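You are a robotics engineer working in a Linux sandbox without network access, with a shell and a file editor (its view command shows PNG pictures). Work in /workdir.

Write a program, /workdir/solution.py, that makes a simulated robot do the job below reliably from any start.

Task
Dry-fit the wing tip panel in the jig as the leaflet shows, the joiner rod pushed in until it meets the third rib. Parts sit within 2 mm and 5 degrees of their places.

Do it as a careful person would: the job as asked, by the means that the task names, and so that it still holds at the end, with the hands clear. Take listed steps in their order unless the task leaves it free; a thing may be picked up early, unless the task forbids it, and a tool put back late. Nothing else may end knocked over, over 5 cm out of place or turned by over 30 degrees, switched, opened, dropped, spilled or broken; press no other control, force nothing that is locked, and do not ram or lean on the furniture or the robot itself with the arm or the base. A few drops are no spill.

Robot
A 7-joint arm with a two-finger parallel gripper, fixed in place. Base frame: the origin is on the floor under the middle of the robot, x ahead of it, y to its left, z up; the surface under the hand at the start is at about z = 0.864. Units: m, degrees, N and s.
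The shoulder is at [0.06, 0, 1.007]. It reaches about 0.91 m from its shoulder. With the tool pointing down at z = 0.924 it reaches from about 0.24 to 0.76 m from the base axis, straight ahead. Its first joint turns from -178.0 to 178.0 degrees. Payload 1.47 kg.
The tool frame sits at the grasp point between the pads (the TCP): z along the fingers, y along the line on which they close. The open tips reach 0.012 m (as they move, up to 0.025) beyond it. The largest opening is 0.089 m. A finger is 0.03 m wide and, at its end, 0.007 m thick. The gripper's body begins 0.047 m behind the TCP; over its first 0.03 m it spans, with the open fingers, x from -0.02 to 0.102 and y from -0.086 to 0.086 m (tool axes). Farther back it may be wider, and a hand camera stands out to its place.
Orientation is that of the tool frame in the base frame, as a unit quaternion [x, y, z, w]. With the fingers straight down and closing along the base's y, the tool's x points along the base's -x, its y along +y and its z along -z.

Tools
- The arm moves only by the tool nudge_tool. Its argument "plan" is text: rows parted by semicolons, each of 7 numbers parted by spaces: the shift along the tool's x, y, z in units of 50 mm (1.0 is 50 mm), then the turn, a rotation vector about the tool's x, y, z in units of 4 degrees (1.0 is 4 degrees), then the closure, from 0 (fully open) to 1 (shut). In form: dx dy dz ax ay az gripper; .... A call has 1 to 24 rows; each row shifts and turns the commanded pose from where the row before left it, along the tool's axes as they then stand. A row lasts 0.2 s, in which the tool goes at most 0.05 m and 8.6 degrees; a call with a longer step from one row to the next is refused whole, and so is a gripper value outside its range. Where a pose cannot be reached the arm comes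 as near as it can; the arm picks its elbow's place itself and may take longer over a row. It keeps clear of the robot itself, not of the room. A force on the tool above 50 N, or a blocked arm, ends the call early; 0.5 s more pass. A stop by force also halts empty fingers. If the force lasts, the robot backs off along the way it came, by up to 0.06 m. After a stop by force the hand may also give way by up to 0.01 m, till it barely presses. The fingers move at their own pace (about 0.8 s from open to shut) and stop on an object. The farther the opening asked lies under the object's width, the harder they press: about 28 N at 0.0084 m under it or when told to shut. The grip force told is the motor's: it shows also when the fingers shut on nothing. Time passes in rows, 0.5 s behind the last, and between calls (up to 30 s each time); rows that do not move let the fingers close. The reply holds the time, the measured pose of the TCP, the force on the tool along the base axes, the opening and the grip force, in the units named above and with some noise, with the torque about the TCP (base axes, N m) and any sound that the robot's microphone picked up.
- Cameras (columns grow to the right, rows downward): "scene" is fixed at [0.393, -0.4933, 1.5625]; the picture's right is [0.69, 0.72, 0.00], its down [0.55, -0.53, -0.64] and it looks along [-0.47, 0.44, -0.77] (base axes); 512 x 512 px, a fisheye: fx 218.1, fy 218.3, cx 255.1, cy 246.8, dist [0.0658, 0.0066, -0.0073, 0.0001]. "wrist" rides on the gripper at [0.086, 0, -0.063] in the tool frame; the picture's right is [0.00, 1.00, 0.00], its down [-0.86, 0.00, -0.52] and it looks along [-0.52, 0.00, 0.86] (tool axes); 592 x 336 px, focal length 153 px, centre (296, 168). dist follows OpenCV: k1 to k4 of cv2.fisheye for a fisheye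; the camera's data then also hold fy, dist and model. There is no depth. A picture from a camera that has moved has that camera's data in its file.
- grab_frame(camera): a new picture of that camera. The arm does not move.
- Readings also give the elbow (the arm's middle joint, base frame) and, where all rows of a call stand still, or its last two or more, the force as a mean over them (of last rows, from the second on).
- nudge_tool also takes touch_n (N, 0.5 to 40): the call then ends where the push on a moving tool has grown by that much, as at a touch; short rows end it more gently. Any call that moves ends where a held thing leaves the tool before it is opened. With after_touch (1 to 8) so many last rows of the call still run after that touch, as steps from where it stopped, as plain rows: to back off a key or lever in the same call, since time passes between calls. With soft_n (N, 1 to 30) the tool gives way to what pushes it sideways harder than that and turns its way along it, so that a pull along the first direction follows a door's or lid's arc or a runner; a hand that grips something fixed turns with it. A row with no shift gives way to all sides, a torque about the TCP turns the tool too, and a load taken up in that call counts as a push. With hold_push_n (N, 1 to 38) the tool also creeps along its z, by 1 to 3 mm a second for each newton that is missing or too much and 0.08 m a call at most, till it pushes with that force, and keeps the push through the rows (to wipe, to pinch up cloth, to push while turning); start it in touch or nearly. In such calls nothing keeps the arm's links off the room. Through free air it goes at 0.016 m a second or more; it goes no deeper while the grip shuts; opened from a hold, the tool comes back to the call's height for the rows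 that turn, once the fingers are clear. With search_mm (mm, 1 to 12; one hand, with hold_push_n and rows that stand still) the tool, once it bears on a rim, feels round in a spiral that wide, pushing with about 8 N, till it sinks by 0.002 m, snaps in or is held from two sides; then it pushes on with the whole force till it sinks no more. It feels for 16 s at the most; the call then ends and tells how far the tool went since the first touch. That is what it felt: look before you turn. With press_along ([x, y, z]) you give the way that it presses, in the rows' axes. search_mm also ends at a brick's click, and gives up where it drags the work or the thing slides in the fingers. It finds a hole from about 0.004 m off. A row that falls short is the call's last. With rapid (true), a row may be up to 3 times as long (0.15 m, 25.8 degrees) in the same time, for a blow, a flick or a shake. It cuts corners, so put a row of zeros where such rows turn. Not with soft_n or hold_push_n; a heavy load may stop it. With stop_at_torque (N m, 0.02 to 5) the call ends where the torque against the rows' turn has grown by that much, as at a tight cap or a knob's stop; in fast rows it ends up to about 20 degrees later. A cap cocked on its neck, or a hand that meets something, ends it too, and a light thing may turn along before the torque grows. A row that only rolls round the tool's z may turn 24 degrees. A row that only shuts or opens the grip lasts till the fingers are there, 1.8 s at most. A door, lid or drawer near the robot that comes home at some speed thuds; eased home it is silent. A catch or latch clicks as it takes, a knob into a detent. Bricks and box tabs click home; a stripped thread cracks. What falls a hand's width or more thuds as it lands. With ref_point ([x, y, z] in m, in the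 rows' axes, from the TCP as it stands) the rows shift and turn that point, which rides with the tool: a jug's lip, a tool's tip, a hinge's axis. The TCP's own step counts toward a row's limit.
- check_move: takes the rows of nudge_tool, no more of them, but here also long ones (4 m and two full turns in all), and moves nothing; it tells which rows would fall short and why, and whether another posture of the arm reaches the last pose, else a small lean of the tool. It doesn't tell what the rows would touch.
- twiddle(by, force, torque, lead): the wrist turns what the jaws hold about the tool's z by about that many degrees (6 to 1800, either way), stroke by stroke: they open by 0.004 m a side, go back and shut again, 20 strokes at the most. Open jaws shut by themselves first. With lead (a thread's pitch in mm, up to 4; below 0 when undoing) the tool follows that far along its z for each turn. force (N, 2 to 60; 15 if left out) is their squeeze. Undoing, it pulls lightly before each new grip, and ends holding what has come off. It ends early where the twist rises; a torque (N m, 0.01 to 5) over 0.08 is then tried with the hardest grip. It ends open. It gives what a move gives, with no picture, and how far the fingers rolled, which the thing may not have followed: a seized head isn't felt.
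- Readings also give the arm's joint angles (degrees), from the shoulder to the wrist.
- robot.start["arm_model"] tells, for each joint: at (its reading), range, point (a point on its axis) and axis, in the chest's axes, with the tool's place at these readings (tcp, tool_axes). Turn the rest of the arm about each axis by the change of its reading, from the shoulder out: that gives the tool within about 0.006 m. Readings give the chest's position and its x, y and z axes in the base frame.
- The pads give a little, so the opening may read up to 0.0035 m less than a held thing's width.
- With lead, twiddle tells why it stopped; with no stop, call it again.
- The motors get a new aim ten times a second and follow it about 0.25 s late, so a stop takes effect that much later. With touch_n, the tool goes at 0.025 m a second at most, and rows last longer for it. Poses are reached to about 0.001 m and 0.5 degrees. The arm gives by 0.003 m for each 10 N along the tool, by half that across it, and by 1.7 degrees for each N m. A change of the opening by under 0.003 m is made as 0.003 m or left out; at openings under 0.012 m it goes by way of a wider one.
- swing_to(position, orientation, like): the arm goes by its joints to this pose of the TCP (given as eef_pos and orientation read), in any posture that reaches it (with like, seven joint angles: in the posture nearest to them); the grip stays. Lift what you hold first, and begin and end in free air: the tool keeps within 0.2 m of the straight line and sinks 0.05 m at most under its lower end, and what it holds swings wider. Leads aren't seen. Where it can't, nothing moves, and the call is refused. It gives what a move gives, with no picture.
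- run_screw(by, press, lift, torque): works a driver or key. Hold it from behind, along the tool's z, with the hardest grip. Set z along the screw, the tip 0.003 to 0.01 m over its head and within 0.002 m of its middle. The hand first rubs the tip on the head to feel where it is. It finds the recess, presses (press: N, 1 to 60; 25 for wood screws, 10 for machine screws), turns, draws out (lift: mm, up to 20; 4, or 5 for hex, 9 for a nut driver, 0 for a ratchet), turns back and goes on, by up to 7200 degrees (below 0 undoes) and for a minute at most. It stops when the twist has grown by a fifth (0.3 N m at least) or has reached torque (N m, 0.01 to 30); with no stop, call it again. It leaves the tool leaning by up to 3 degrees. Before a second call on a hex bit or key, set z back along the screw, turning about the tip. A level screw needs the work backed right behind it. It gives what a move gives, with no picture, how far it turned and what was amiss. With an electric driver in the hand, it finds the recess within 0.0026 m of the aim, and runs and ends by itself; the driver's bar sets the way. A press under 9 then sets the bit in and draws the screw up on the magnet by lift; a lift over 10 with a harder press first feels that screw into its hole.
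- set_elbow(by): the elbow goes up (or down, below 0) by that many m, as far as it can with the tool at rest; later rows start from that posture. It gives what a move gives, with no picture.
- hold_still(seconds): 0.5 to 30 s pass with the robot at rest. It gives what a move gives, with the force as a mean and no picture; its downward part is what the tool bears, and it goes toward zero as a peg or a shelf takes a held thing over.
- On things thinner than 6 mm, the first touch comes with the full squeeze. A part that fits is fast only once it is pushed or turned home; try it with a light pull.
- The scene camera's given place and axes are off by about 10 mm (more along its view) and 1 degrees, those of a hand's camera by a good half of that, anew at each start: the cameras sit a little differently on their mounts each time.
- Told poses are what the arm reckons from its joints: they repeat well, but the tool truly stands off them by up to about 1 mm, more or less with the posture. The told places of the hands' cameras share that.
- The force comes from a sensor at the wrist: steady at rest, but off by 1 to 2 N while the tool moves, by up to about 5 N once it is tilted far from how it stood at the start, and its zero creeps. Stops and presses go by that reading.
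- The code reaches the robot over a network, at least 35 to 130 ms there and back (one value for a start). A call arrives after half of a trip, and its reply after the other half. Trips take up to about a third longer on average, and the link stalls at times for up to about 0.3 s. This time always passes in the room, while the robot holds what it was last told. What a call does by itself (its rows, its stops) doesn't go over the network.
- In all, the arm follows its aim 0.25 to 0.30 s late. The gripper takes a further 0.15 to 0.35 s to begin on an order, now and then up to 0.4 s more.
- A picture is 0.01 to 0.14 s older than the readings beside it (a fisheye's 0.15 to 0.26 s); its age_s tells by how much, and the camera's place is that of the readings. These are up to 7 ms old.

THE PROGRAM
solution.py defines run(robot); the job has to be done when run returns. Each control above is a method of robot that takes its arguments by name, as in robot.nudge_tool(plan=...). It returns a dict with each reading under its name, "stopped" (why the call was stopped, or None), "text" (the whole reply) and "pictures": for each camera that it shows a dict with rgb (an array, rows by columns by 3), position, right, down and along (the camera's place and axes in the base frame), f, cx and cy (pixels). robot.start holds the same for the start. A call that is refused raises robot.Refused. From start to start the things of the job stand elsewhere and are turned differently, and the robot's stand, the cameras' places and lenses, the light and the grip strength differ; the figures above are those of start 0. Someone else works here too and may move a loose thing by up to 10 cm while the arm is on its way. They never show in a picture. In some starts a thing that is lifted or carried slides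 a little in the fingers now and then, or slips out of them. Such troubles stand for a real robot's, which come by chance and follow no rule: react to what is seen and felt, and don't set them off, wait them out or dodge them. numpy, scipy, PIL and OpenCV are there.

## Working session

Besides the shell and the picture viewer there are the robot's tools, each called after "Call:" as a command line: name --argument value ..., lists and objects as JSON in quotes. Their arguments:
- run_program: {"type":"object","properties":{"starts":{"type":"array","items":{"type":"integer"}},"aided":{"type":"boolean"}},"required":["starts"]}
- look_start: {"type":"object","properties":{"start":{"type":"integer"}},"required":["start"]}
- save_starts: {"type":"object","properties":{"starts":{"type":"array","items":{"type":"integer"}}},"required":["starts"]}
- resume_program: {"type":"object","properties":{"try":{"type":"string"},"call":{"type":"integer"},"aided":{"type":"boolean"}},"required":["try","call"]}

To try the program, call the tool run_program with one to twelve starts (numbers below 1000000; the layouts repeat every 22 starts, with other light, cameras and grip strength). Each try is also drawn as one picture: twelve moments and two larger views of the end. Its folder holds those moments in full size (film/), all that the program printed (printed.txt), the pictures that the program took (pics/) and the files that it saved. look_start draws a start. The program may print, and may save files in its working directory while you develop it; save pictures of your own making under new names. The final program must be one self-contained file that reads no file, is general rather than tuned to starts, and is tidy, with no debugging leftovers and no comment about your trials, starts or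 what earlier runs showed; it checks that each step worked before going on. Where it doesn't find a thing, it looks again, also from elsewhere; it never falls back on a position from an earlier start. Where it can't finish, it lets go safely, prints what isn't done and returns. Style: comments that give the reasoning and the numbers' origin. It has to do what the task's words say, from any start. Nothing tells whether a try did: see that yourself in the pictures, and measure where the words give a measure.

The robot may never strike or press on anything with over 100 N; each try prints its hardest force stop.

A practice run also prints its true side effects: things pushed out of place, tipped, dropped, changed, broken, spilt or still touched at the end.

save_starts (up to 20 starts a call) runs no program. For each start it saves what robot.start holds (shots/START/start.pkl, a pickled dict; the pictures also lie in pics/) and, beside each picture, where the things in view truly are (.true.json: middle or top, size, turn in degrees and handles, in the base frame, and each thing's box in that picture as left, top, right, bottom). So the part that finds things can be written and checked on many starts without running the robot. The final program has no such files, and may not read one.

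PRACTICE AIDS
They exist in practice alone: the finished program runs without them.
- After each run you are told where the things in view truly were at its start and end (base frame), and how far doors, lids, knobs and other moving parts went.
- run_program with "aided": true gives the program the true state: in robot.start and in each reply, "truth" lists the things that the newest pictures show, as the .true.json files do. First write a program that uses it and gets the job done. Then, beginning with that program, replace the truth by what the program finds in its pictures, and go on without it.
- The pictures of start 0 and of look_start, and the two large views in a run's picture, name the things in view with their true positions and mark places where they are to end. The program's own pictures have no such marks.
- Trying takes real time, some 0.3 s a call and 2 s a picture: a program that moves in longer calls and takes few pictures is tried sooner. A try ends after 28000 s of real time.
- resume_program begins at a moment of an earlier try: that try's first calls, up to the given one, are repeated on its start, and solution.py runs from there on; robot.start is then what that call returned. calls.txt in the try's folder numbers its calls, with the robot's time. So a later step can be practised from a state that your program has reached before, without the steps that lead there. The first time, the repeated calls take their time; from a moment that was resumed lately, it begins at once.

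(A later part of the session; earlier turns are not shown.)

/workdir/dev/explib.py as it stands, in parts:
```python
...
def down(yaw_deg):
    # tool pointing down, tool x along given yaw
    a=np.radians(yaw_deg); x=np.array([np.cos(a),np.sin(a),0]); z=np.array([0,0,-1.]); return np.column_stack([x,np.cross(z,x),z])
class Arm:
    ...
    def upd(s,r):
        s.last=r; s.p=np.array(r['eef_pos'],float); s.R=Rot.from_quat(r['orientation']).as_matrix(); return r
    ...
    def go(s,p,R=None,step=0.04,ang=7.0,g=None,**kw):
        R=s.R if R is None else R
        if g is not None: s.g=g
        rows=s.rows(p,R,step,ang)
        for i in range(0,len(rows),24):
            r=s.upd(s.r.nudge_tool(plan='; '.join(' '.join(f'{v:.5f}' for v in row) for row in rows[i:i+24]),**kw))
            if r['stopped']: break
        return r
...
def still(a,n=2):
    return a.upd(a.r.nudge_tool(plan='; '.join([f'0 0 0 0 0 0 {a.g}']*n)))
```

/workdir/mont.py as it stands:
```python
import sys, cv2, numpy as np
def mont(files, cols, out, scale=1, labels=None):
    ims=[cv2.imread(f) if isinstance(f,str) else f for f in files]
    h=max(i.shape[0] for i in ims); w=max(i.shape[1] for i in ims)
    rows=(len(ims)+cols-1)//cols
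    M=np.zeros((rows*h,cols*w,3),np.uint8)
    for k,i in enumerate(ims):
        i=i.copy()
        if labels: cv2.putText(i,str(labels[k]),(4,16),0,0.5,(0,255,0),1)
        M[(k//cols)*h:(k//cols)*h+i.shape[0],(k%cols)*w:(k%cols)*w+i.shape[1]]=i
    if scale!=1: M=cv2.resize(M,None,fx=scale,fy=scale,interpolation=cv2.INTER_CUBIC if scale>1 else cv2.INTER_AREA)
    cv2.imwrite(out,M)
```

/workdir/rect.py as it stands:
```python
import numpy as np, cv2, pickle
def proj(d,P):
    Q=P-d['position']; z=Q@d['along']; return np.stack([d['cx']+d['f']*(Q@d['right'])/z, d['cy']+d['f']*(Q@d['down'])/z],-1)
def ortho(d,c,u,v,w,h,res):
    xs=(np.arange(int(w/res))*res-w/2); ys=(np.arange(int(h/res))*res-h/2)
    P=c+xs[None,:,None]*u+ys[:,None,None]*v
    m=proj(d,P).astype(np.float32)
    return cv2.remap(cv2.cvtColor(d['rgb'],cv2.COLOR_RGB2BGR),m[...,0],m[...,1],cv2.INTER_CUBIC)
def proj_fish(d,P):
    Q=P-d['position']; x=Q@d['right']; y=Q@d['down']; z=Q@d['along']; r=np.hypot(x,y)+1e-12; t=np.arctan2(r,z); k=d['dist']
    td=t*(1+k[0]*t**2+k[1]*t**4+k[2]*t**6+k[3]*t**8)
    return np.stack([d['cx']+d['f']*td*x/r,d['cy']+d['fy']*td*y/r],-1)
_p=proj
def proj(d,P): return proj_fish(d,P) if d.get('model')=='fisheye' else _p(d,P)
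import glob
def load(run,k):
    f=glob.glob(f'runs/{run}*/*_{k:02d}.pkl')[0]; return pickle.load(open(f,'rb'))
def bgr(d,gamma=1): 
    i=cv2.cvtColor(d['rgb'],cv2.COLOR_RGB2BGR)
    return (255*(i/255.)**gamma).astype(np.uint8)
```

Call:
run_program --starts '[3]'

```text
start 3: the program ran to its end; ended at 79 s after 78 calls; force stops 0; side effects: none; picture: runs/007_start3/film.png
truly, at the start (base frame, m): slotted main spar middle [0.116, 0.417, 0.884], turned -47.0 degrees; notched trailing edge middle [0.14, 0.44, 0.886], turned -47.0 degrees; bored root rib middle [0.479, 0.205, 0.886], turned -27.0 degrees; bored root rib middle [0.404, 0.243, 0.886], turned -27.0 degrees; outer rib middle [0.379, 0.256, 0.886], turned -27.0 degrees; outer rib middle [0.429, 0.231, 0.886], turned -27.0 degrees; outer rib middle [0.454, 0.218, 0.886], turned -27.0 degrees; outer rib middle [0.504, 0.193, 0.886], turned -27.0 degrees; slotted tip block middle [0.039, 0.669, 0.877], turned -143.0 degrees; leading edge dowel middle [0.081, 0.384, 0.883], turned -47.0 degrees; square top spar middle [0.098, 0.4, 0.883], turned -47.0 degrees; carbon joiner rod middle [-0.094, 0.614, 0.884], turned -58.0 degrees; rib holder middle [0.44, 0.222, 0.872], turned -27.0 degrees; wing panel leaflet middle [0.476, 0.646, 1.179], turned -45.0 degrees; waxed paper carton middle [0.544, 0.502, 0.889], turned -51.0 degrees; stick rest middle [0.114, 0.416, 0.873], turned -47.0 degrees
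truly, at the end (base frame, m): slotted main spar middle [0.116, 0.417, 0.884], turned -47.0 degrees; notched trailing edge middle [0.14, 0.44, 0.886], turned -47.0 degrees; bored root rib middle [0.479, 0.205, 0.886], turned -27.0 degrees; bored root rib middle [0.404, 0.243, 0.886], turned -27.0 degrees; outer rib middle [0.379, 0.256, 0.886], turned -27.0 degrees; outer rib middle [0.429, 0.231, 0.886], turned -27.0 degrees; outer rib middle [0.454, 0.218, 0.886], turned -27.0 degrees; slotted tip block middle [0.039, 0.669, 0.877], turned -143.0 degrees; leading edge dowel middle [0.081, 0.384, 0.883], turned -47.0 degrees; square top spar middle [0.098, 0.4, 0.883], turned -47.0 degrees; carbon joiner rod middle [-0.094, 0.614, 0.884], turned -58.0 degrees; stick rest middle [0.114, 0.416, 0.873], turned -47.0 degrees; waxed paper carton middle [0.544, 0.502, 0.889], turned -51.0 degrees; wing panel leaflet middle [0.476, 0.646, 1.179], turned -45.0 degrees; rib holder middle [0.44, 0.222, 0.872], turned -27.0 degrees; joiner rest middle [-0.093, 0.614, 0.873], turned -58.0 degrees
 0, 0, 0, 0] [-0.07  0.07  0.2 ] [-0.04  0.02 -0.  ] [-86.36  -1.    62.37] [-0.1, -0.1, -0.1]
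[0.1, 0, 0, 0, 0, 0] [-0.07  0.07  0.2 ] [-0.04  0.02 -0.  ] [-86.36  -1.    62.37] [-0.1, -0.1, -0.1]
[-0.2, 0, 0, 0, 0, 0] [-0.07  0.07  0.2 ] [-0.04  0.02 -0.  ] [-86.36  -1.    62.37] [-0.1, -0.2, -0.2]
[0, 0.2, 0, 0, 0, 0] [-0.07  0.07  0.2 ] [-0.04  0.02 -0.  ] [-86.36  -1.    62.37] [0.0, -0.1, -0.2]
[0, -0.2, 0, 0, 0, 0] [-0.07  0.07  0.2 ] [-0.04  0.02 -0.  ] [-86.36  -1.    62.37] [0.0, -0.1, -0.2]
[0, 0, 0, 0, 0, 0.1] [-0.07  0.07  0.2 ] [-0.04  0.02 -0.01] [-86.36  -1.    62.37] [-0.1, -0.1, -0.2]
[0, 0, 0, 0, 0, -0.1] [-0.07  0.07  0.2 ] [-0.04  0.02 -0.01] [-86.36  -1.    62.37] [-0.1, 0.0, -0.1]
[5, 5, -20, 0, 0, 0] [  4.45   4.67 -19.38] [0.02 0.02 0.04] [-81.84   3.74  42.89] [0.0, 0.0, -0.1]
[0, 0, 0, 0, 0, 0] [  4.31   4.67 -19.18] [-0.02  0.04  0.03] [-81.98   3.88  43.19] [0.1, 0.0, -0.2]
[-5, -5, 20, 0, 0, 0] [-0.14  0.14  0.5 ] [-0.07  0.05 -0.02] [-86.51  -0.95  63.06] [0.1, -0.1, -0.1]
[0, 0, 0, 0, 0, 0] [-0.07  0.21  0.3 ] [-0.04  0.03 -0.01] [-86.36  -0.86  62.77] [0.0, -0.1, -0.2]
0.02 1.0 0.9055 [-0.1, -0.3, 0.3] stopped in row 7: the force on the tool changed by as much as was asked; the commanded pose now lies on the row's line, as far along as the tool got
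    0.9055 [0.1, -0.1, -0.2] [0.01, 0.01, 0.0]
0.02 2.0 0.9055 [-0.1, -0.3, 0.3] stopped in row 8: the force on the tool changed by as much as was asked; the commanded pose now lies on the row's line, as far along as the tool got
    0.9055 [0.0, -0.1, -0.1] [0.0, 0.01, 0.0]
0.01 1.0 0.9054 [-0.1, -0.1, 0.3] stopped in row 11: the force on the tool changed by as much as was asked; the commanded pose now lies on the row's line, as far along as the tool got
    0.9054 [0.1, -0.1, 0.0] [-0.01, 0.02, 0.01]
0.005 1.0 0.9055 [-0.2, -0.2, 0.3] stopped in row 24: the force on the tool changed by as much as was asked; the commanded pose now lies on the row's line, as far along as the tool got
    0.9055 [-0.1, 0.0, 0.0] [-0.02, 0.0, 0.0]
t: 78.2
eef_pos: [0.3104, 0.4949, 0.9055]
orientation: [0.925, -0.381, -0.002, 0.001]
contact_force: [-0.1, 0.0, 0.0]
mean force: [-0.16, -0.11, 0.14]
torque: [-0.02, 0.0, 0.0]
grip_width: 0.0
grasp_force: 22.7
joint angles: [58.8, 19.4, 4.8, 102.2, -1.5, 58.5, 109.0]
elbow: [0.132, 0.128, 1.266]
joints allow a turn about the tool's z of: [70.0, -320.0]
chest position: [0.0, -0.0001, 1.0073]
chest axes: [[1.0, 0.0, 0.0], [0.0, 1.0, 0.0], [0.0, 0.0, 1.0]]
```

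```bash
cd /workdir; head -8 runs/007_start3/printed.txt | cut -c1-600; python3 -c "
from mont import *
from rect import *
ks=[0,3,4,7,9,10]
mont([bgr(load('007',k),0.6)[140:336,150:442] for k in ks],3,'v/a.png',labels=ks,scale=2)
"
```

```text
g 0 0.0888 0.1 0.8 | touch 0.8934 [-0.2, -0.6, 1.2] 0.8934 [-0.2, -0.4, 0.8] stopped in row 10: the force on the tool changed by as much as was asked; the commanded pose now lies on the row's line, as far along as the tool got
g 0.3 0.0619 0.2 1.4 | g 0.5 0.044 0.1 1.6 | g 0.6 0.0361 0.0 1.3 | touch 0.9057 [-0.1, 0.2, 0.6] 0.9057 [-0.1, 0.1, 0.2] 
g 0.7 0.0269 0.0 1.2 | touch 0.9063 [-0.4, -0.4, 1.0] 0.9063 [-0.2, -0.1, 0.2] 
g 0.75 0.0221 0.0 1.2 | g 0.8 0.0179 0.0 1.3 | g 0.85 0.0129 0.0 1.4 | touch 0.9065 [-0.2, -0.6, 0.8] 0.9065 [-0.1, -0.3, 0.3] 
g 0.9 0.0081 0.1 1.0 | g 0.95 0.0039 0.0 1.6 | g 1.0 0.0 23.0 1.4 | touch 0.9054 [-0.4, -0.5, 1.2] 0.9054 [-0.2, -0.1, 0.2] 

[0, 0, 0, 0, 0, 0] [-0.07  0.07  0.2 ] [-0.04  0.02 -0.  ] [-86.29  -0.93  62.47] [-0.1, -0.1, -0.1]
[0.1, 0, 0, 0, 0, 0] [-0.07  0.07  0.2 ] [-0.04  0.02 -0.  ] [-86.36  -1.    62.37] [-0.1, -0.1, -0.1]
```

View /workdir/v/a.png

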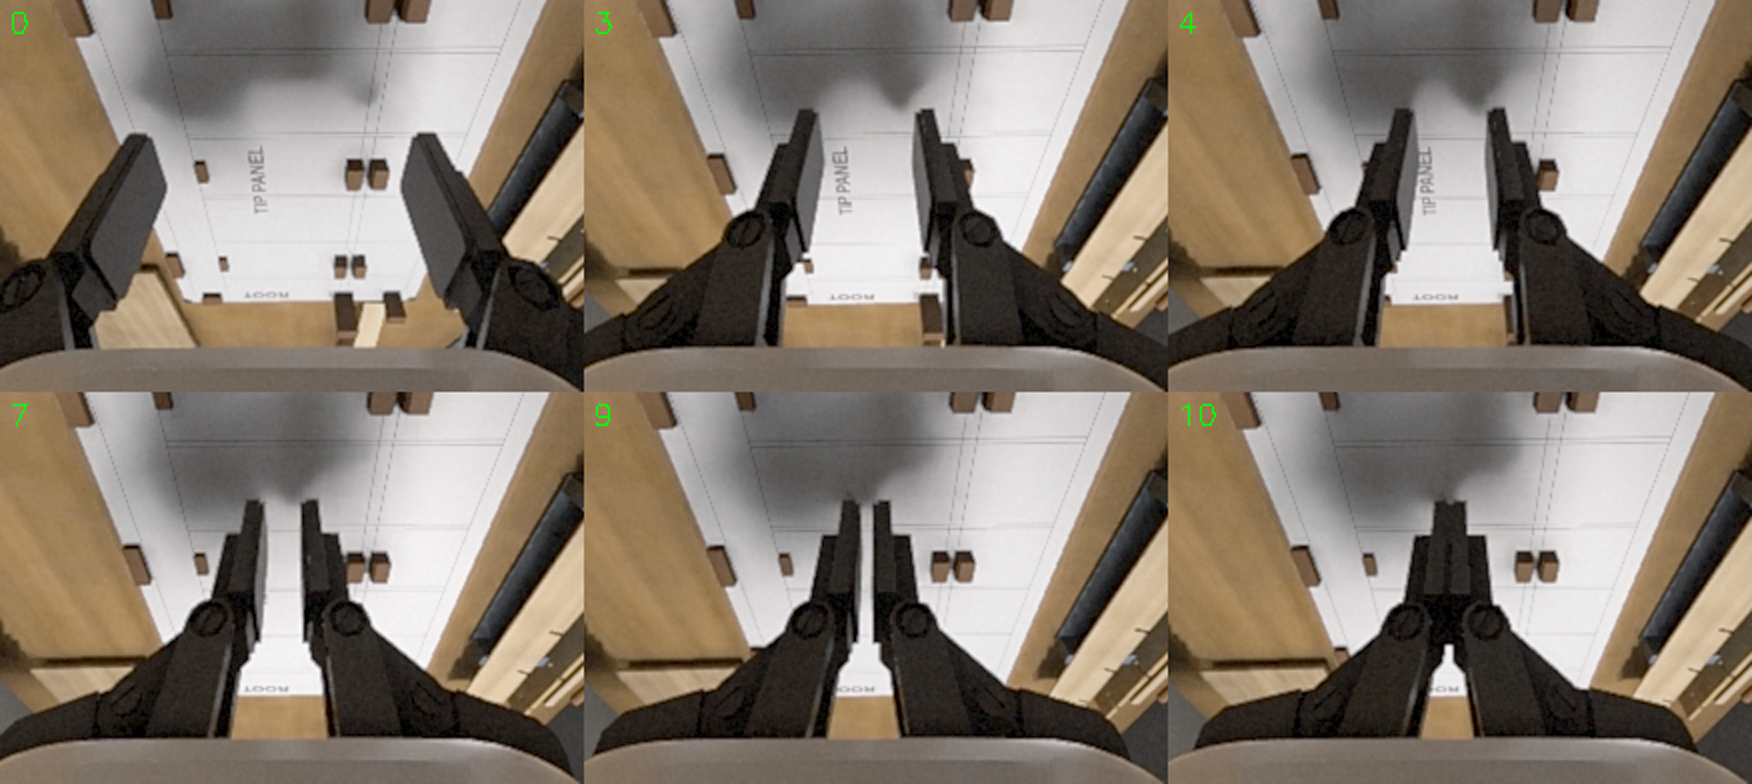

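```bash
cd /workdir; cat dev/explib.py > solution.py; cat >> solution.py <<'E'
def run(robot):
    a=Arm(robot); np.set_printoptions(precision=2,suppress=True)
    r=a.upd(robot.swing_to(position=[0.25,0.4,1.15],orientation=list(Rot.from_matrix(down(45)).as_quat()),like=[60,-10,0,70,0,80,15]))
    def fr(c,yaw):
        u=np.array([np.cos(np.radians(yaw)),np.sin(np.radians(yaw)),0]); v=np.array([-u[1],u[0],0]); return lambda x,y,z:np.array([c[0],c[1],z])+u*x+v*y
    J=fr([0.2674,0.5229],-44.94)
    N=lambda plan,**k:a.upd(robot.nudge_tool(plan=plan,**k))
    a.go(J(0.05,0.01,0.95),down(45)); still(a)
    B=np.array([[0,-.856,-.517],[1,0,0],[0,-.517,.856]])
    def camp():
        d=robot.grab_frame(camera='wrist')['pictures']['wrist']; R=np.column_stack([d['right'],d['down'],d['along']])@B.T
        return np.array(d['position'])*1000-R@[86.2,0,-63.1],R
    p0,C0=camp(); tot=np.zeros(6); L=[]
    def seq(name,steps,pic=False):
        nonlocal tot
        out=[]
        for st in steps:
            rows=st if isinstance(st[0],list) else [st]
            r=N('; '.join(' '.join(f'{v:.5f}' for v in list(np.array(s[:3])/50)+list(np.array(s[3:])/4)+[0]) for s in rows)); tot=tot+np.sum(rows,0)
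            if pic:
                p,C=camp(); m=np.r_[C0.T@(p-p0),np.degrees(C0.T@Rot.from_matrix(C@C0.T).as_rotvec())]
            else: m=np.r_[C0.T@(a.p*1000-e0),0,0,0]
            L.append((name,tot.copy(),m,r['joint angles']))
    e0=a.p*1000
    u=lambda i,v:[v if k==i else 0 for k in range(6)]
    for i in (0,1,2):
        seq(f'ax{i}',[u(i,.25)]*8+[u(i,-.25)]*8)
    for i in (5,3):
        seq(f'ax{i}',[u(i,.1)]*6+[u(i,-.1)]*6,True)
    seq('dither',[[u(2,-3),u(2,3)],[u(0,.3),u(2,-3),u(2,3)],[u(1,.3),u(2,-3),u(2,3)],[u(0,-.3),u(2,-3),u(2,3)],[u(1,-.3),u(2,-3),u(2,3)]],True)
    seq('down',[[u(2,2)]*2]*4+[[u(2,-2)]*2]*4,True)
    seq('slowdown',[[u(2,.5)]*8]*2+[[u(2,-.5)]*8]*2,True)
    seq('still',[[u(2,0)]*10]*2,True)
    pickle.dump(L,open('L.pkl','wb'))
E
```

```text
(no output)
```

Call:
run_program --starts '[3]'

```text
start 3: the program ran to its end; ended at 103 s after 138 calls; force stops 0; side effects: none; picture: runs/008_start3/film.png
truly, at the start (base frame, m): slotted main spar middle [0.116, 0.417, 0.884], turned -47.0 degrees; notched trailing edge middle [0.14, 0.44, 0.886], turned -47.0 degrees; bored root rib middle [0.479, 0.205, 0.886], turned -27.0 degrees; bored root rib middle [0.404, 0.243, 0.886], turned -27.0 degrees; outer rib middle [0.379, 0.256, 0.886], turned -27.0 degrees; outer rib middle [0.429, 0.231, 0.886], turned -27.0 degrees; outer rib middle [0.454, 0.218, 0.886], turned -27.0 degrees; outer rib middle [0.504, 0.193, 0.886], turned -27.0 degrees; slotted tip block middle [0.039, 0.669, 0.877], turned -143.0 degrees; leading edge dowel middle [0.081, 0.384, 0.883], turned -47.0 degrees; square top spar middle [0.098, 0.4, 0.883], turned -47.0 degrees; carbon joiner rod middle [-0.094, 0.614, 0.884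], turned -58.0 degrees; rib holder middle [0.44, 0.222, 0.872], turned -27.0 degrees; wing panel leaflet middle [0.476, 0.646, 1.179], turned -45.0 degrees; waxed paper carton middle [0.544, 0.502, 0.889], turned -51.0 degrees; stick rest middle [0.114, 0.416, 0.873], turned -47.0 degrees
truly, at the end (base frame, m): slotted main spar middle [0.116, 0.417, 0.884], turned -47.0 degrees; notched trailing edge middle [0.14, 0.44, 0.886], turned -47.0 degrees; bored root rib middle [0.479, 0.205, 0.886], turned -27.0 degrees; bored root rib middle [0.404, 0.243, 0.886], turned -27.0 degrees; outer rib middle [0.379, 0.256, 0.886], turned -27.0 degrees; outer rib middle [0.429, 0.231, 0.886], turned -27.0 degrees; outer rib middle [0.454, 0.218, 0.886], turned -27.0 degrees; outer rib middle [0.504, 0.193, 0.886], turned -27.0 degrees; slotted tip block middle [0.039, 0.669, 0.877], turned -143.0 degrees; leading edge dowel middle [0.081, 0.384, 0.883], turned -47.0 degrees; square top spar middle [0.098, 0.4, 0.883], turned -47.0 degrees; carbon joiner rod middle [-0.094, 0.614, 0.884], turned -58.0 degrees; stick rest middle [0.114, 0.416, 0.873], turned -47.0 degrees; waxed paper carton middle [0.544, 0.502, 0.889], turned -51.0 degrees; wing panel leaflet middle [0.476, 0.646, 1.179], turned -45.0 degrees; rib holder middle [0.44, 0.222, 0.872], turned -27.0 degrees
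```

```bash
cd /workdir; python3 -c "
import pickle,numpy as np,itertools
np.set_printoptions(precision=2,suppress=True,linewidth=200)
L=pickle.load(open('runs/008_start3/L.pkl','rb'))
for n,g in itertools.groupby(L,lambda l:l[0]):
    g=list(g); T=np.array([l[1] for l in g]); M=np.array([l[2] for l in g])
    if n.startswith('ax'):
        i=int(n[2]); print(n,'cmd',T[:,i]); print('    got',M[:,i]); print('   others range',np.ptp(M,axis=0))
    else:
        print(n)
        for t,m in zip(T,M): print('   ',t[:3],m-t)
"
```

```text
ax0 cmd [0.25 0.5  0.75 1.   1.25 1.5  1.75 2.   1.75 1.5  1.25 1.   0.75 0.5  0.25 0.  ]
    got [-0.14  0.78  0.78  0.78  0.78  0.78  0.78  2.26  2.12  2.19  0.78  0.85  0.85  0.85  0.85  0.21]
   others range [2.4  0.78 0.2  0.   0.   0.  ]
ax1 cmd [0.25 0.5  0.75 1.   1.25 1.5  1.75 2.   1.75 1.5  1.25 1.   0.75 0.5  0.25 0.  ]
    got [-0.07 -0.07  1.13  0.99  0.99  0.99  0.99  1.84  1.91  0.92  1.06  1.13  1.13  1.13 -0.14  0.  ]
   others range [0.63 2.05 0.3  0.   0.   0.  ]
ax2 cmd [0.25 0.5  0.75 1.   1.25 1.5  1.75 2.   1.75 1.5  1.25 1.   0.75 0.5  0.25 0.  ]
    got [ 0.   0.   0.   1.1  0.9  0.9  0.9  1.9  1.9  0.7  0.7  0.8  0.8  0.8 -0.1 -0.1]
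   others range [0.14 0.14 2.   0.   0.   0.  ]
ax5 cmd [0.1 0.2 0.3 0.4 0.5 0.6 0.5 0.4 0.3 0.2 0.1 0. ]
    got [0.51 0.5  0.5  0.5  0.5  1.01 0.99 0.99 0.5  0.5  0.5  0.5 ]
   others range [0.07 0.26 0.02 0.01 0.01 0.51]
ax3 cmd [0.1 0.2 0.3 0.4 0.5 0.6 0.5 0.4 0.3 0.2 0.1 0. ]
    got [ 0.01  0.01  0.01  0.01  0.5   0.49  0.49  0.49  0.49 -0.    0.02  0.02]
   others range [0.11 0.16 0.17 0.5  0.17 0.02]
dither
    [0. 0. 0.] [-0.03  0.08 -0.13  0.01 -0.02  0.5 ]
    [0.3 0.  0. ] [-0.32  0.07 -0.33  0.02 -0.02  0.5 ]
    [0.3 0.3 0. ] [-0.53 -0.15 -0.53  0.02 -0.02  0.5 ]
    [0.  0.3 0. ] [-0.37 -0.01 -0.73  0.02 -0.01  0.5 ]
    [0. 0. 0.] [ 0.06  0.15 -0.92  0.02 -0.01  0.5 ]
down
    [0. 0. 4.] [ 0.1  -0.18 -0.15  0.01 -0.04  0.49]
    [0. 0. 8.] [ 0.54  0.14  0.07 -0.   -0.02  0.49]
    [ 0.  0. 12.] [ 0.02 -0.11  0.04  0.03 -0.04  0.49]
    [ 0.  0. 16.] [-0.17 -0.   -0.42  0.01 -0.02  0.49]
    [ 0.  0. 12.] [-0.07  0.04 -0.79  0.04  0.01  0.48]
    [0. 0. 8.] [-0.21  0.   -0.1   0.03  0.    0.51]
    [0. 0. 4.] [ 0.13  0.22 -0.    0.02 -0.    0.5 ]
    [0. 0. 0.] [ 0.01  0.1  -0.59  0.    0.01  0.49]
slowdown
    [0. 0. 4.] [ 0.2   0.18 -0.42 -0.   -0.01  0.49]
    [0. 0. 8.] [-0.12  0.2   0.15  0.01 -0.04  0.49]
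    [0. 0. 4.] [ 0.17  0.06 -0.76  0.04  0.03  0.5 ]
    [0. 0. 0.] [ 0.15  0.22 -0.68  0.02  0.01  0.5 ]
still
    [0. 0. 0.] [ 0.14  0.22 -0.51  0.01 -0.    0.5 ]
    [0. 0. 0.] [ 0.14  0.22 -0.51  0.01 -0.    0.5 ]
```

```bash
cd /workdir; python3 -c "
import pickle,numpy as np,itertools
np.set_printoptions(precision=2,suppress=True,linewidth=200)
L=pickle.load(open('runs/008_start3/L.pkl','rb'))
for l in L[:48]:
    pass
for i in range(3):
    print('cmd',np.array([l[1][i] for l in L[16*i:16*i+16]]))
    print(np.array([l[2][:3] for l in L[16*i:16*i+16]]).T)
"; sed -n 1,6p runs/008_start3/calls.txt | cut -c1-300
```

```text
cmd [0.25 0.5  0.75 1.   1.25 1.5  1.75 2.   1.75 1.5  1.25 1.   0.75 0.5  0.25 0.  ]
[[-0.14  0.78  0.78  0.78  0.78  0.78  0.78  2.26  2.12  2.19  0.78  0.85  0.85  0.85  0.85  0.21]
 [-0.   -0.49 -0.49 -0.49 -0.49 -0.49 -0.49  0.29  0.15  0.22 -0.35 -0.28 -0.28 -0.28 -0.28 -0.07]
 [-0.    0.1   0.1   0.1   0.1   0.1   0.1   0.    0.    0.    0.    0.    0.    0.    0.   -0.1 ]]
cmd [0.25 0.5  0.75 1.   1.25 1.5  1.75 2.   1.75 1.5  1.25 1.   0.75 0.5  0.25 0.  ]
[[ 0.21  0.21  0.28  0.28  0.28  0.28  0.28  0.42  0.49  0.21  0.21  0.28  0.28  0.28 -0.14  0.  ]
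 [-0.07 -0.07  1.13  0.99  0.99  0.99  0.99  1.84  1.91  0.92  1.06  1.13  1.13  1.13 -0.14  0.  ]
 [-0.1  -0.1  -0.   -0.   -0.   -0.   -0.    0.2   0.2  -0.   -0.   -0.   -0.   -0.    0.    0.  ]]
cmd [0.25 0.5  0.75 1.   1.25 1.5  1.75 2.   1.75 1.5  1.25 1.   0.75 0.5  0.25 0.  ]
[[ 0.    0.    0.   -0.07 -0.   -0.   -0.   -0.   -0.   -0.    0.07  0.07  0.07  0.07  0.    0.  ]
 [ 0.    0.    0.   -0.07 -0.14 -0.14 -0.14 -0.14 -0.14  0.   -0.07 -0.07 -0.07 -0.07 -0.   -0.  ]
 [ 0.    0.    0.    1.1   0.9   0.9   0.9   1.9   1.9   0.7   0.7   0.8   0.8   0.8  -0.1  -0.1 ]]
1 3.9 s swing_to
2 6.5 s nudge_tool
3 8.3 s nudge_tool
4 8.4 s grab_frame
5 9.2 s nudge_tool
6 10.1 s nudge_tool
```

```bash
cd /workdir; cat dev/explib.py > solution.py; cat >> solution.py <<'E'
def run(robot):
    a=Arm(robot); np.set_printoptions(precision=2,suppress=True)
    r=a.upd(robot.swing_to(position=[0.3,0.5,1.0],orientation=list(Rot.from_matrix(down(45)).as_quat()),like=[60,10,0,90,0,80,15]))
    N=lambda plan,**k:a.upd(robot.nudge_tool(plan=plan,**k))
    B=np.array([[0,-.856,-.517],[1,0,0],[0,-.517,.856]])
    def camp():
        d=robot.grab_frame(camera='wrist')['pictures']['wrist']; R=np.column_stack([d['right'],d['down'],d['along']])@B.T
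        return R
    L=[]; R0=down(45); rng=np.random.default_rng(0)
    def log(n,cp,cR,pic=True):
        L.append((n,np.array(cp),np.degrees(Rot.from_matrix(cR@R0.T).as_rotvec()),a.p*1000,np.degrees(Rot.from_matrix(camp()@R0.T).as_rotvec()) if pic else np.zeros(3),a.last['t']))
    def row(d,w=(0,0,0)): return ' '.join(f'{v:.5f}' for v in list(np.array(d)/50)+list(np.array(w)/4)+[0])
    p=np.array([300,500,960.])
    for k in range(14):
        cp=p+rng.uniform(-1,1,3)*(1 if k<8 else 0.3); cR=Rot.from_rotvec(np.radians(rng.uniform(-.5,.5,3))).as_matrix()@R0
        a.upd(robot.swing_to(position=list(cp/1000),orientation=list(Rot.from_matrix(cR).as_quat()),like=a.last['joint angles'])); log('swing',cp,cR)
        if k%2:
            N('; '.join([row([0,0,2])]*5),**({'touch_n':2} if k%4==1 else {})); log('swing',cp+cR[:,2]*10,cR)
    a.upd(robot.swing_to(position=list(p/1000),orientation=list(Rot.from_matrix(R0).as_quat()),like=a.last['joint angles'])); cp=p.copy(); log('bx',cp,R0,False)
    for s in [1]*12+[-1]*12:
        d=np.array([.3*s,0,0]); N(row(R0.T@d)); cp=cp+d; log('bx',cp,R0,False)
    for s in [1]*12+[-1]*12:
        d=np.array([.3*s,0,0]); N(row(R0.T@d),touch_n=5); cp=cp+d; log('bxt',cp,R0,False)
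    for s in [1]*8:
        d=np.array([.3*s,0,0]); N(row(R0.T@d),soft_n=5); cp=cp+d; log('bxs',cp,R0,False)
    pickle.dump(L,open('L.pkl','wb'))
E
```

```text
(no output)
```

Call:
run_program --starts '[3]'

```text
start 3: the program ran to its end; ended at 78 s after 100 calls; force stops 0; side effects: none; picture: runs/009_start3/film.png
truly, at the start (base frame, m): slotted main spar middle [0.116, 0.417, 0.884], turned -47.0 degrees; notched trailing edge middle [0.14, 0.44, 0.886], turned -47.0 degrees; bored root rib middle [0.479, 0.205, 0.886], turned -27.0 degrees; bored root rib middle [0.404, 0.243, 0.886], turned -27.0 degrees; outer rib middle [0.379, 0.256, 0.886], turned -27.0 degrees; outer rib middle [0.429, 0.231, 0.886], turned -27.0 degrees; outer rib middle [0.454, 0.218, 0.886], turned -27.0 degrees; outer rib middle [0.504, 0.193, 0.886], turned -27.0 degrees; slotted tip block middle [0.039, 0.669, 0.877], turned -143.0 degrees; leading edge dowel middle [0.081, 0.384, 0.883], turned -47.0 degrees; square top spar middle [0.098, 0.4, 0.883], turned -47.0 degrees; carbon joiner rod middle [-0.094, 0.614, 0.884], turned -58.0 degrees; rib holder middle [0.44, 0.222, 0.872], turned -27.0 degrees; wing panel leaflet middle [0.476, 0.646, 1.179], turned -45.0 degrees; waxed paper carton middle [0.544, 0.502, 0.889], turned -51.0 degrees; stick rest middle [0.114, 0.416, 0.873], turned -47.0 degrees
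truly, at the end (base frame, m): slotted main spar middle [0.116, 0.417, 0.884], turned -47.0 degrees; notched trailing edge middle [0.14, 0.44, 0.886], turned -47.0 degrees; bored root rib middle [0.479, 0.205, 0.886], turned -27.0 degrees; bored root rib middle [0.404, 0.243, 0.886], turned -27.0 degrees; outer rib middle [0.379, 0.256, 0.886], turned -27.0 degrees; outer rib middle [0.429, 0.231, 0.886], turned -27.0 degrees; outer rib middle [0.454, 0.218, 0.886], turned -27.0 degrees; outer rib middle [0.504, 0.193, 0.886], turned -27.0 degrees; slotted tip block middle [0.039, 0.669, 0.877], turned -143.0 degrees; leading edge dowel middle [0.081, 0.384, 0.883], turned -47.0 degrees; square top spar middle [0.098, 0.4, 0.883], turned -47.0 degrees; carbon joiner rod middle [-0.094, 0.614, 0.884], turned -58.0 degrees; stick rest middle [0.114, 0.416, 0.873], turned -47.0 degrees; waxed paper carton middle [0.544, 0.502, 0.889], turned -51.0 degrees; wing panel leaflet middle [0.476, 0.646, 1.179], turned -45.0 degrees; rib holder middle [0.44, 0.222, 0.872], turned -27.0 degrees
```

```bash
cd /workdir; python3 -c "
import pickle,numpy as np,itertools
np.set_printoptions(precision=2,suppress=True,linewidth=200)
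L=pickle.load(open('runs/009_start3/L.pkl','rb'))
for n,g in itertools.groupby(L,lambda l:l[0]):
    g=list(g)
    if n=='swing':
        for l in g: print(l[1]-[300,500,960],l[3]-l[1],l[2],l[4]-l[2],l[5])
    else:
        print(n,np.array([l[1][0]-300 for l in g])); print((np.array([l[3] for l in g])-[300,500,960]).T)
"
```

```text
[ 0.27 -0.46 -0.92] [0.13 0.16 0.62] [-0.48  0.31  0.41] [-0.1   0.01  0.09] 4.8
[0.21 0.46 0.09] [-0.31  0.04  0.11] [ 0.44  0.32 -0.5 ] [-0.03  0.09  0.13] 5.8
[ 0.16  0.54 -9.91] [-0.46 -0.14 -0.59] [ 0.44  0.32 -0.5 ] [-0.08  0.16  0.14] 7.5
[ 0.71 -0.93  0.46] [0.49 0.03 0.44] [-0.32  0.36  0.04] [ 0.   -0.16  0.09] 8.5
[-0.4  -0.15 -0.94] [ 0.2   0.25 -0.16] [-0.38  0.17  0.15] [ 0.03  0.05 -0.02] 9.5
[ -0.43  -0.22 -10.94] [-0.37  0.02 -0.26] [-0.38  0.17  0.15] [ 0.02  0.07 -0.02] 11.2
[ 0.23 -0.23  0.99] [-0.63 -0.37 -0.59] [0.48 0.19 0.15] [ 0.1  -0.01  0.06] 12.2
[ 0.38 -0.22 -0.73] [ 0.22  0.32 -0.17] [ 0.22  0.03 -0.19] [ 0.08 -0.1   0.  ] 13.2
[  0.37  -0.18 -10.73] [-0.17  0.08 -0.27] [ 0.22  0.03 -0.19] [ 0.07 -0.1   0.04] 15.0
[-0.03  0.78  0.87] [-0.37  0.12 -0.17] [-0.14  0.07 -0.18] [0.   0.09 0.02] 16.0
[ 0.19 -0.32 -0.22] [ 0.01 -0.28  0.32] [ 0.39 -0.27  0.12] [-0.09  0.21 -0.29] 16.9
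[  0.24  -0.26 -10.22] [-0.14 -0.14 -0.08] [ 0.39 -0.27  0.12] [-0.11  0.22 -0.28] 18.7
[-0.25  0.2   0.17] [-0.25 -0.1  -0.17] [-0.26  0.38 -0.44] [ 0.1  -0.21  0.28] 19.8
[-0.1  -0.21 -0.03] [ 0.3  -0.29  0.03] [ 0.3  -0.27 -0.45] [-0.01  0.2  -0.23] 20.8
[ -0.05  -0.16 -10.03] [ 0.25 -0.24  0.13] [ 0.3  -0.27 -0.45] [-0.01  0.23 -0.2 ] 22.5
[-0.06 -0.18 -0.25] [ 0.66  0.08 -0.55] [ 0.08 -0.2   0.17] [ 0.12  0.16 -0.04] 23.5
[-0.18  0.27 -0.08] [-0.32  0.13 -0.52] [-0.39  0.13  0.43] [-0.13  0.2   0.17] 24.5
[ -0.2    0.2  -10.08] [-0.2   0.3   0.28] [-0.39  0.13  0.43] [-0.09  0.2   0.14] 26.2
[-0.04  0.27 -0.  ] [-0.36 -0.07 -0.7 ] [-0.07  0.12  0.5 ] [ 0.07 -0.05  0.08] 27.2
[ 0.27 -0.02  0.15] [-0.47  0.42 -0.45] [-0.    0.03  0.29] [-0.03  0.05  0.28] 28.2
[ 0.26 -0.02 -9.85] [ 0.04 -0.18 -0.45] [-0.    0.03  0.29] [-0.04  0.06  0.28] 29.9
bx [0.  0.3 0.6 0.9 1.2 1.5 1.8 2.1 2.4 2.7 3.  3.3 3.6 3.3 3.  2.7 2.4 2.1 1.8 1.5 1.2 0.9 0.6 0.3 0. ]
[[ 0.8  0.8  0.9  0.8  0.9  1.7  1.5  1.5  1.5  3.   2.9  2.9  2.9  2.9  2.9  2.9  2.9  1.8  1.5  1.4  1.4  0.5  0.7  0.6  0.6]
 [ 0.2  0.2  0.1  0.1  0.1 -0.4 -0.3 -0.3 -0.3  0.1  0.1  0.1  0.1  0.1  0.1  0.1  0.1  0.8 -0.4 -0.4 -0.4  0.1  0.   0.   0. ]
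 [-0.1 -0.2 -0.1 -0.1 -0.1  0.   0.   0.   0.  -0.2 -0.1 -0.1 -0.1 -0.1 -0.1 -0.1 -0.1  0.   0.  -0.2 -0.1  0.1  0.1  0.1  0.1]]
bxt [0.3 0.6 0.9 1.2 1.5 1.8 2.1 2.4 2.7 3.  3.3 3.6 3.3 3.  2.7 2.4 2.1 1.8 1.5 1.2 0.9 0.6 0.3 0. ]
[[ 0.7  0.6  0.7  0.6  1.7  1.6  1.6  1.6  3.   2.8  2.8  2.8  2.8  2.8  2.8  2.8  2.   1.6  1.6  1.6  0.4  0.6  0.6  0.6]
 [ 0.   0.   0.   0.  -0.4 -0.3 -0.3 -0.3  0.1  0.2  0.2  0.2  0.2  0.2  0.2  0.2  0.6 -0.5 -0.5 -0.5  0.1  0.   0.   0. ]
 [ 0.1  0.1  0.1  0.1  0.   0.   0.   0.  -0.2 -0.1 -0.1 -0.1 -0.1 -0.1 -0.1 -0.1  0.1  0.2  0.   0.1  0.   0.   0.   0. ]]
bxs [0.3 0.6 0.9 1.2 1.5 1.8 2.1 2.4]
[[ 0.6  0.6  0.6  0.6  1.7  1.6  1.6  1.6]
 [ 0.   0.   0.   0.  -0.3 -0.2 -0.2 -0.2]
 [ 0.   0.   0.   0.   0.1  0.1  0.1  0.1]]
```

```bash
cd /workdir; cat dev/explib.py > solution.py; cat >> solution.py <<'E'
def run(robot):
    a=Arm(robot); np.set_printoptions(precision=2,suppress=True)
    N=lambda plan,**k:a.upd(robot.nudge_tool(plan=plan,**k))
    B=np.array([[0,-.856,-.517],[1,0,0],[0,-.517,.856]])
    def camp():
        d=robot.grab_frame(camera='wrist')['pictures']['wrist']; R=np.column_stack([d['right'],d['down'],d['along']])@B.T
        return R
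    L=[]; rng=np.random.default_rng(0)
    def row(d,w=(0,0,0)): return ' '.join(f'{v:.5f}' for v in list(np.array(d)/50)+list(np.array(w)/4)+[0])
    for name,p,yaw,q1 in (('A',[300,500,980.],45,60),('B',[450,130,980.],45,10),('C',[300,500,980.],-10,60)):
        p=np.array(p); R0=down(yaw)
        a.upd(robot.swing_to(position=list(p/1000),orientation=list(Rot.from_matrix(R0).as_quat()),like=[q1,10,0,90,0,80,q1-yaw])); cp=np.zeros(3)
        for k in range(40):
            t=rng.uniform(-1.5,1.5,3)*[1,1,k>=20]; N(row(R0.T@(t-cp))+';'+row([0,0,0])); cp=t; L.append((name,t,a.p*1000-p))
        cw=np.zeros(3)
        if name!='B':
          for k in range(20):
            t=rng.uniform(-.7,.7,3); N(row([0,0,0],R0.T@(t-cw))+';'+row([0,0,0])); cw=t; L.append((name+'r',t,np.degrees(Rot.from_matrix(camp()@R0.T).as_rotvec()),a.p*1000-p-cp))
    pickle.dump(L,open('L.pkl','wb'))
E
```

```text
(no output)
```

Call:
run_program --starts '[3]'

```text
start 3: the program ran to its end; ended at 180 s after 203 calls; force stops 0; side effects: none; picture: runs/010_start3/film.png
truly, at the start (base frame, m): slotted main spar middle [0.116, 0.417, 0.884], turned -47.0 degrees; notched trailing edge middle [0.14, 0.44, 0.886], turned -47.0 degrees; bored root rib middle [0.479, 0.205, 0.886], turned -27.0 degrees; bored root rib middle [0.404, 0.243, 0.886], turned -27.0 degrees; outer rib middle [0.379, 0.256, 0.886], turned -27.0 degrees; outer rib middle [0.429, 0.231, 0.886], turned -27.0 degrees; outer rib middle [0.454, 0.218, 0.886], turned -27.0 degrees; outer rib middle [0.504, 0.193, 0.886], turned -27.0 degrees; slotted tip block middle [0.039, 0.669, 0.877], turned -143.0 degrees; leading edge dowel middle [0.081, 0.384, 0.883], turned -47.0 degrees; square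 top spar middle [0.098, 0.4, 0.883], turned -47.0 degrees; carbon joiner rod middle [-0.094, 0.614, 0.884], turned -58.0 degrees; rib holder middle [0.44, 0.222, 0.872], turned -27.0 degrees; wing panel leaflet middle [0.476, 0.646, 1.179], turned -45.0 degrees; waxed paper carton middle [0.544, 0.502, 0.889], turned -51.0 degrees; stick rest middle [0.114, 0.416, 0.873], turned -47.0 degrees
truly, at the end (base frame, m): slotted main spar middle [0.116, 0.417, 0.884], turned -47.0 degrees; notched trailing edge middle [0.14, 0.44, 0.886], turned -47.0 degrees; bored root rib middle [0.479, 0.205, 0.886], turned -27.0 degrees; bored root rib middle [0.404, 0.243, 0.886], turned -27.0 degrees; outer rib middle [0.379, 0.256, 0.886], turned -27.0 degrees; outer rib middle [0.429, 0.231, 0.886], turned -27.0 degrees; outer rib middle [0.454, 0.218, 0.886], turned -27.0 degrees; slotted tip block middle [0.039, 0.669, 0.877], turned -143.0 degrees; leading edge dowel middle [0.081, 0.384, 0.883], turned -47.0 degrees; square top spar middle [0.098, 0.4, 0.883], turned -47.0 degrees; carbon joiner rod middle [-0.094, 0.614, 0.884], turned -58.0 degrees; stick rest middle [0.114, 0.416, 0.873], turned -47.0 degrees; waxed paper carton middle [0.544, 0.502, 0.889], turned -51.0 degrees; wing panel leaflet middle [0.476, 0.646, 1.179], turned -45.0 degrees; rib holder middle [0.44, 0.222, 0.872], turned -27.0 degrees; joiner rest middle [-0.093, 0.614, 0.873], turned -58.0 degrees
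```

```bash
cd /workdir; python3 -c "
import pickle,numpy as np,itertools,cv2
np.set_printoptions(precision=2,suppress=True,linewidth=200)
L=pickle.load(open('runs/010_start3/L.pkl','rb')); ims=[]
for n,g in itertools.groupby(L,lambda l:l[0]):
    g=list(g); T=np.array([l[1] for l in g]); M=np.array([l[2] for l in g]); s=90 if len(n)==1 else 180
    col=[]
    for ax in ((0,1),(0,2)):
        im=np.full((400,400,3),255,np.uint8); P=lambda v:(int(200+s*v[ax[0]]),int(200-s*v[ax[1]]))
        for k,(t,m) in enumerate(zip(T,M)):
            cv2.line(im,P(t),P(m),(200,200,200),1); cv2.circle(im,P(m),3,(0,0,255) if k<20 else (255,0,0),-1)
        cv2.putText(im,n+str(ax),(5,15),0,.5,(0,0,0)); col.append(im)
    ims.append(np.vstack(col)); print(n,(M-T).mean(0),(M-T).std(0))
cv2.imwrite('v/a.png',np.hstack(ims))
"
```

```text
A [0.08 0.18 0.01] [0.24 0.33 0.25]
Ar [-0.05 -0.02 -0.03] [0.16 0.15 0.14]
B [-0.78  2.27  0.11] [0.62 0.56 0.55]
C [-0.08  0.19 -0.08] [0.34 0.38 0.26]
Cr [-0.02 -0.03  0.03] [0.13 0.14 0.14]
```

View /workdir/v/a.png

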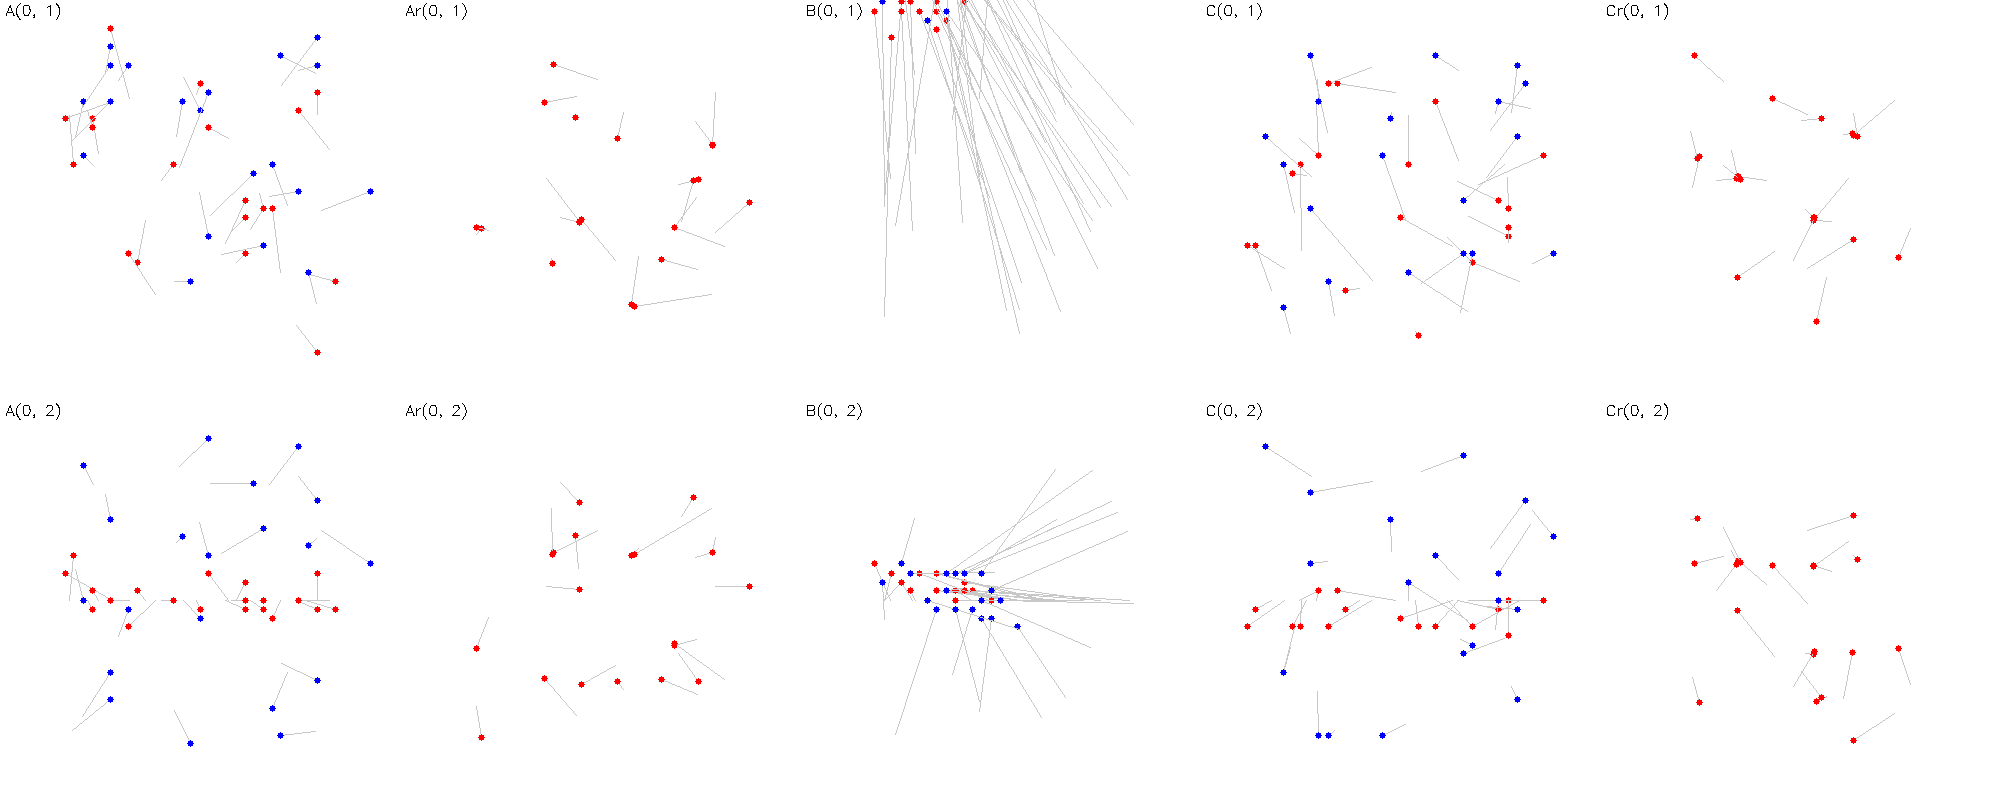

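```bash
cd /workdir; python3 -c "
import pickle,numpy as np,itertools,cv2
np.set_printoptions(precision=2,suppress=True,linewidth=200)
L=pickle.load(open('runs/010_start3/L.pkl','rb')); ims=[]
a=np.radians(-27); Q=np.array([[np.cos(a),np.sin(a),0],[-np.sin(a),np.cos(a),0],[0,0,1]])
for n,g in itertools.groupby(L,lambda l:l[0]):
    g=list(g); T=np.array([l[1] for l in g])@Q.T; M=np.array([l[2] for l in g])@Q.T
    if n in('Ar','Cr'):
        for i in range(3): print(n,i,'cmd',T[:,i]); print('     got',M[:,i])
    if n=='A':
        for i in range(3): print(n,i,'cmd',T[20:,i]); print('    got',M[20:,i])
"
```

```text
A 0 cmd [ 0.16  0.49 -1.41 -1.23 -0.78 -0.36  1.25 -0.05 -0.55  1.68  0.51  0.32 -1.58  0.89  0.23  0.18 -1.54 -1.56  0.67 -1.62]
    got [ 0.32  0.85 -1.39 -1.39 -0.45 -0.46  1.65  0.27 -0.68  1.43  0.08  0.48 -1.66  0.53  0.34  0.4  -1.66 -1.39  0.93 -1.57]
A 1 cmd [-0.94 -0.43  0.77 -0.19  1.13  0.22  0.5   0.07  0.51 -0.44  1.83  1.78  0.78  0.39  1.54 -0.1  -0.01 -0.06  0.39  0.32]
    got [-0.85 -0.13  0.97 -0.14  0.89  1.11  0.95 -0.31  0.89 -0.17  1.83  1.93  1.06  0.72  2.19  0.54  0.39  0.53  0.59  0.88]
A 2 cmd [-1.23  0.52 -0.4   1.28 -0.    1.49  0.77  0.86  0.63  0.69 -1.46  1.37  1.17 -0.8  -0.7   1.29  0.34 -1.45  1.29 -1.3 ]
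    got [-1.6  0.8 -0.1  1.5 -0.2  1.8  0.4  0.5  0.7  0.6 -1.5  1.1  0.9 -1.2 -0.9  1.3  0.  -1.1  1.7 -0.8]
Ar 0 cmd [-0.15  0.23  0.66 -0.32  0.35 -0.31  0.66 -0.1  -0.38  0.46 -0.53  0.33  0.79 -0.47 -0.32 -0.09  0.47  0.73  0.28  0.3 ]
     got [-0.04 -0.04  0.45 -0.05  0.44 -0.33  0.75 -0.07 -0.52  0.41 -0.51  0.42  0.44 -0.54 -0.57 -0.07  0.44  0.44  0.42  0.42]
Ar 1 cmd [-0.19 -0.26 -0.1  -0.03  0.27  0.34  0.13  0.49  0.45  0.1  -0.48 -0.19 -0.18 -0.43  0.59 -0.41  0.26  0.08  0.63  0.82]
     got [-0.17 -0.15 -0.14 -0.16  0.35  0.35  0.36  0.35  0.34  0.34 -0.44 -0.44 -0.44 -0.45  0.55 -0.43  0.05  0.05  0.56  0.56]
Ar 2 cmd [ 0.65 -0.36 -0.53  0.08 -0.3   0.18  0.07 -0.5  -0.64  0.46 -0.59  0.28  0.51 -0.1   0.39  0.51 -0.22 -0.44  0.24  0.35]
     got [ 0.54 -0.47 -0.44  0.06 -0.45  0.36  0.07 -0.45 -0.43  0.57 -0.76  0.25  0.25 -0.27  0.26  0.25 -0.25 -0.24  0.26  0.26]
Cr 0 cmd [ 0.21 -0.46  0.05  0.21  0.19  0.05 -0.46 -0.68 -0.18  0.12  0.05 -0.21  0.62  0.22 -0.46  0.33 -0.19 -0.56 -0.71  0.  ]
     got [ 0.37 -0.37  0.09  0.12  0.12  0.11 -0.37 -0.89 -0.39  0.12  0.12 -0.36  0.63  0.1  -0.34  0.39 -0.1  -0.61 -0.61 -0.11]
Cr 1 cmd [-0.32 -0.11  0.43 -0.03  0.23 -0.03  0.07  0.4   0.45 -0.32  0.56  0.01  0.14  0.73 -0.02 -0.32  0.4  -0.21  0.07 -0.32]
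     got [-0.06 -0.05  0.46 -0.07 -0.07 -0.05 -0.04  0.45  0.43 -0.05  0.46 -0.04 -0.04  0.46 -0.05 -0.56  0.46 -0.04 -0.05 -0.54]
Cr 2 cmd [ 0.39  0.05 -0.55  0.16  0.33 -0.3   0.27  0.24 -0.02 -0.48  0.25  0.09 -0.47 -0.63  0.4  -0.54 -0.4  -0.43  0.45 -0.31]
     got [ 0.47  0.2  -0.29  0.19  0.19 -0.3   0.21  0.2   0.19 -0.29  0.23  0.22 -0.27 -0.78  0.21 -0.56 -0.54 -0.57  0.45 -0.06]
```

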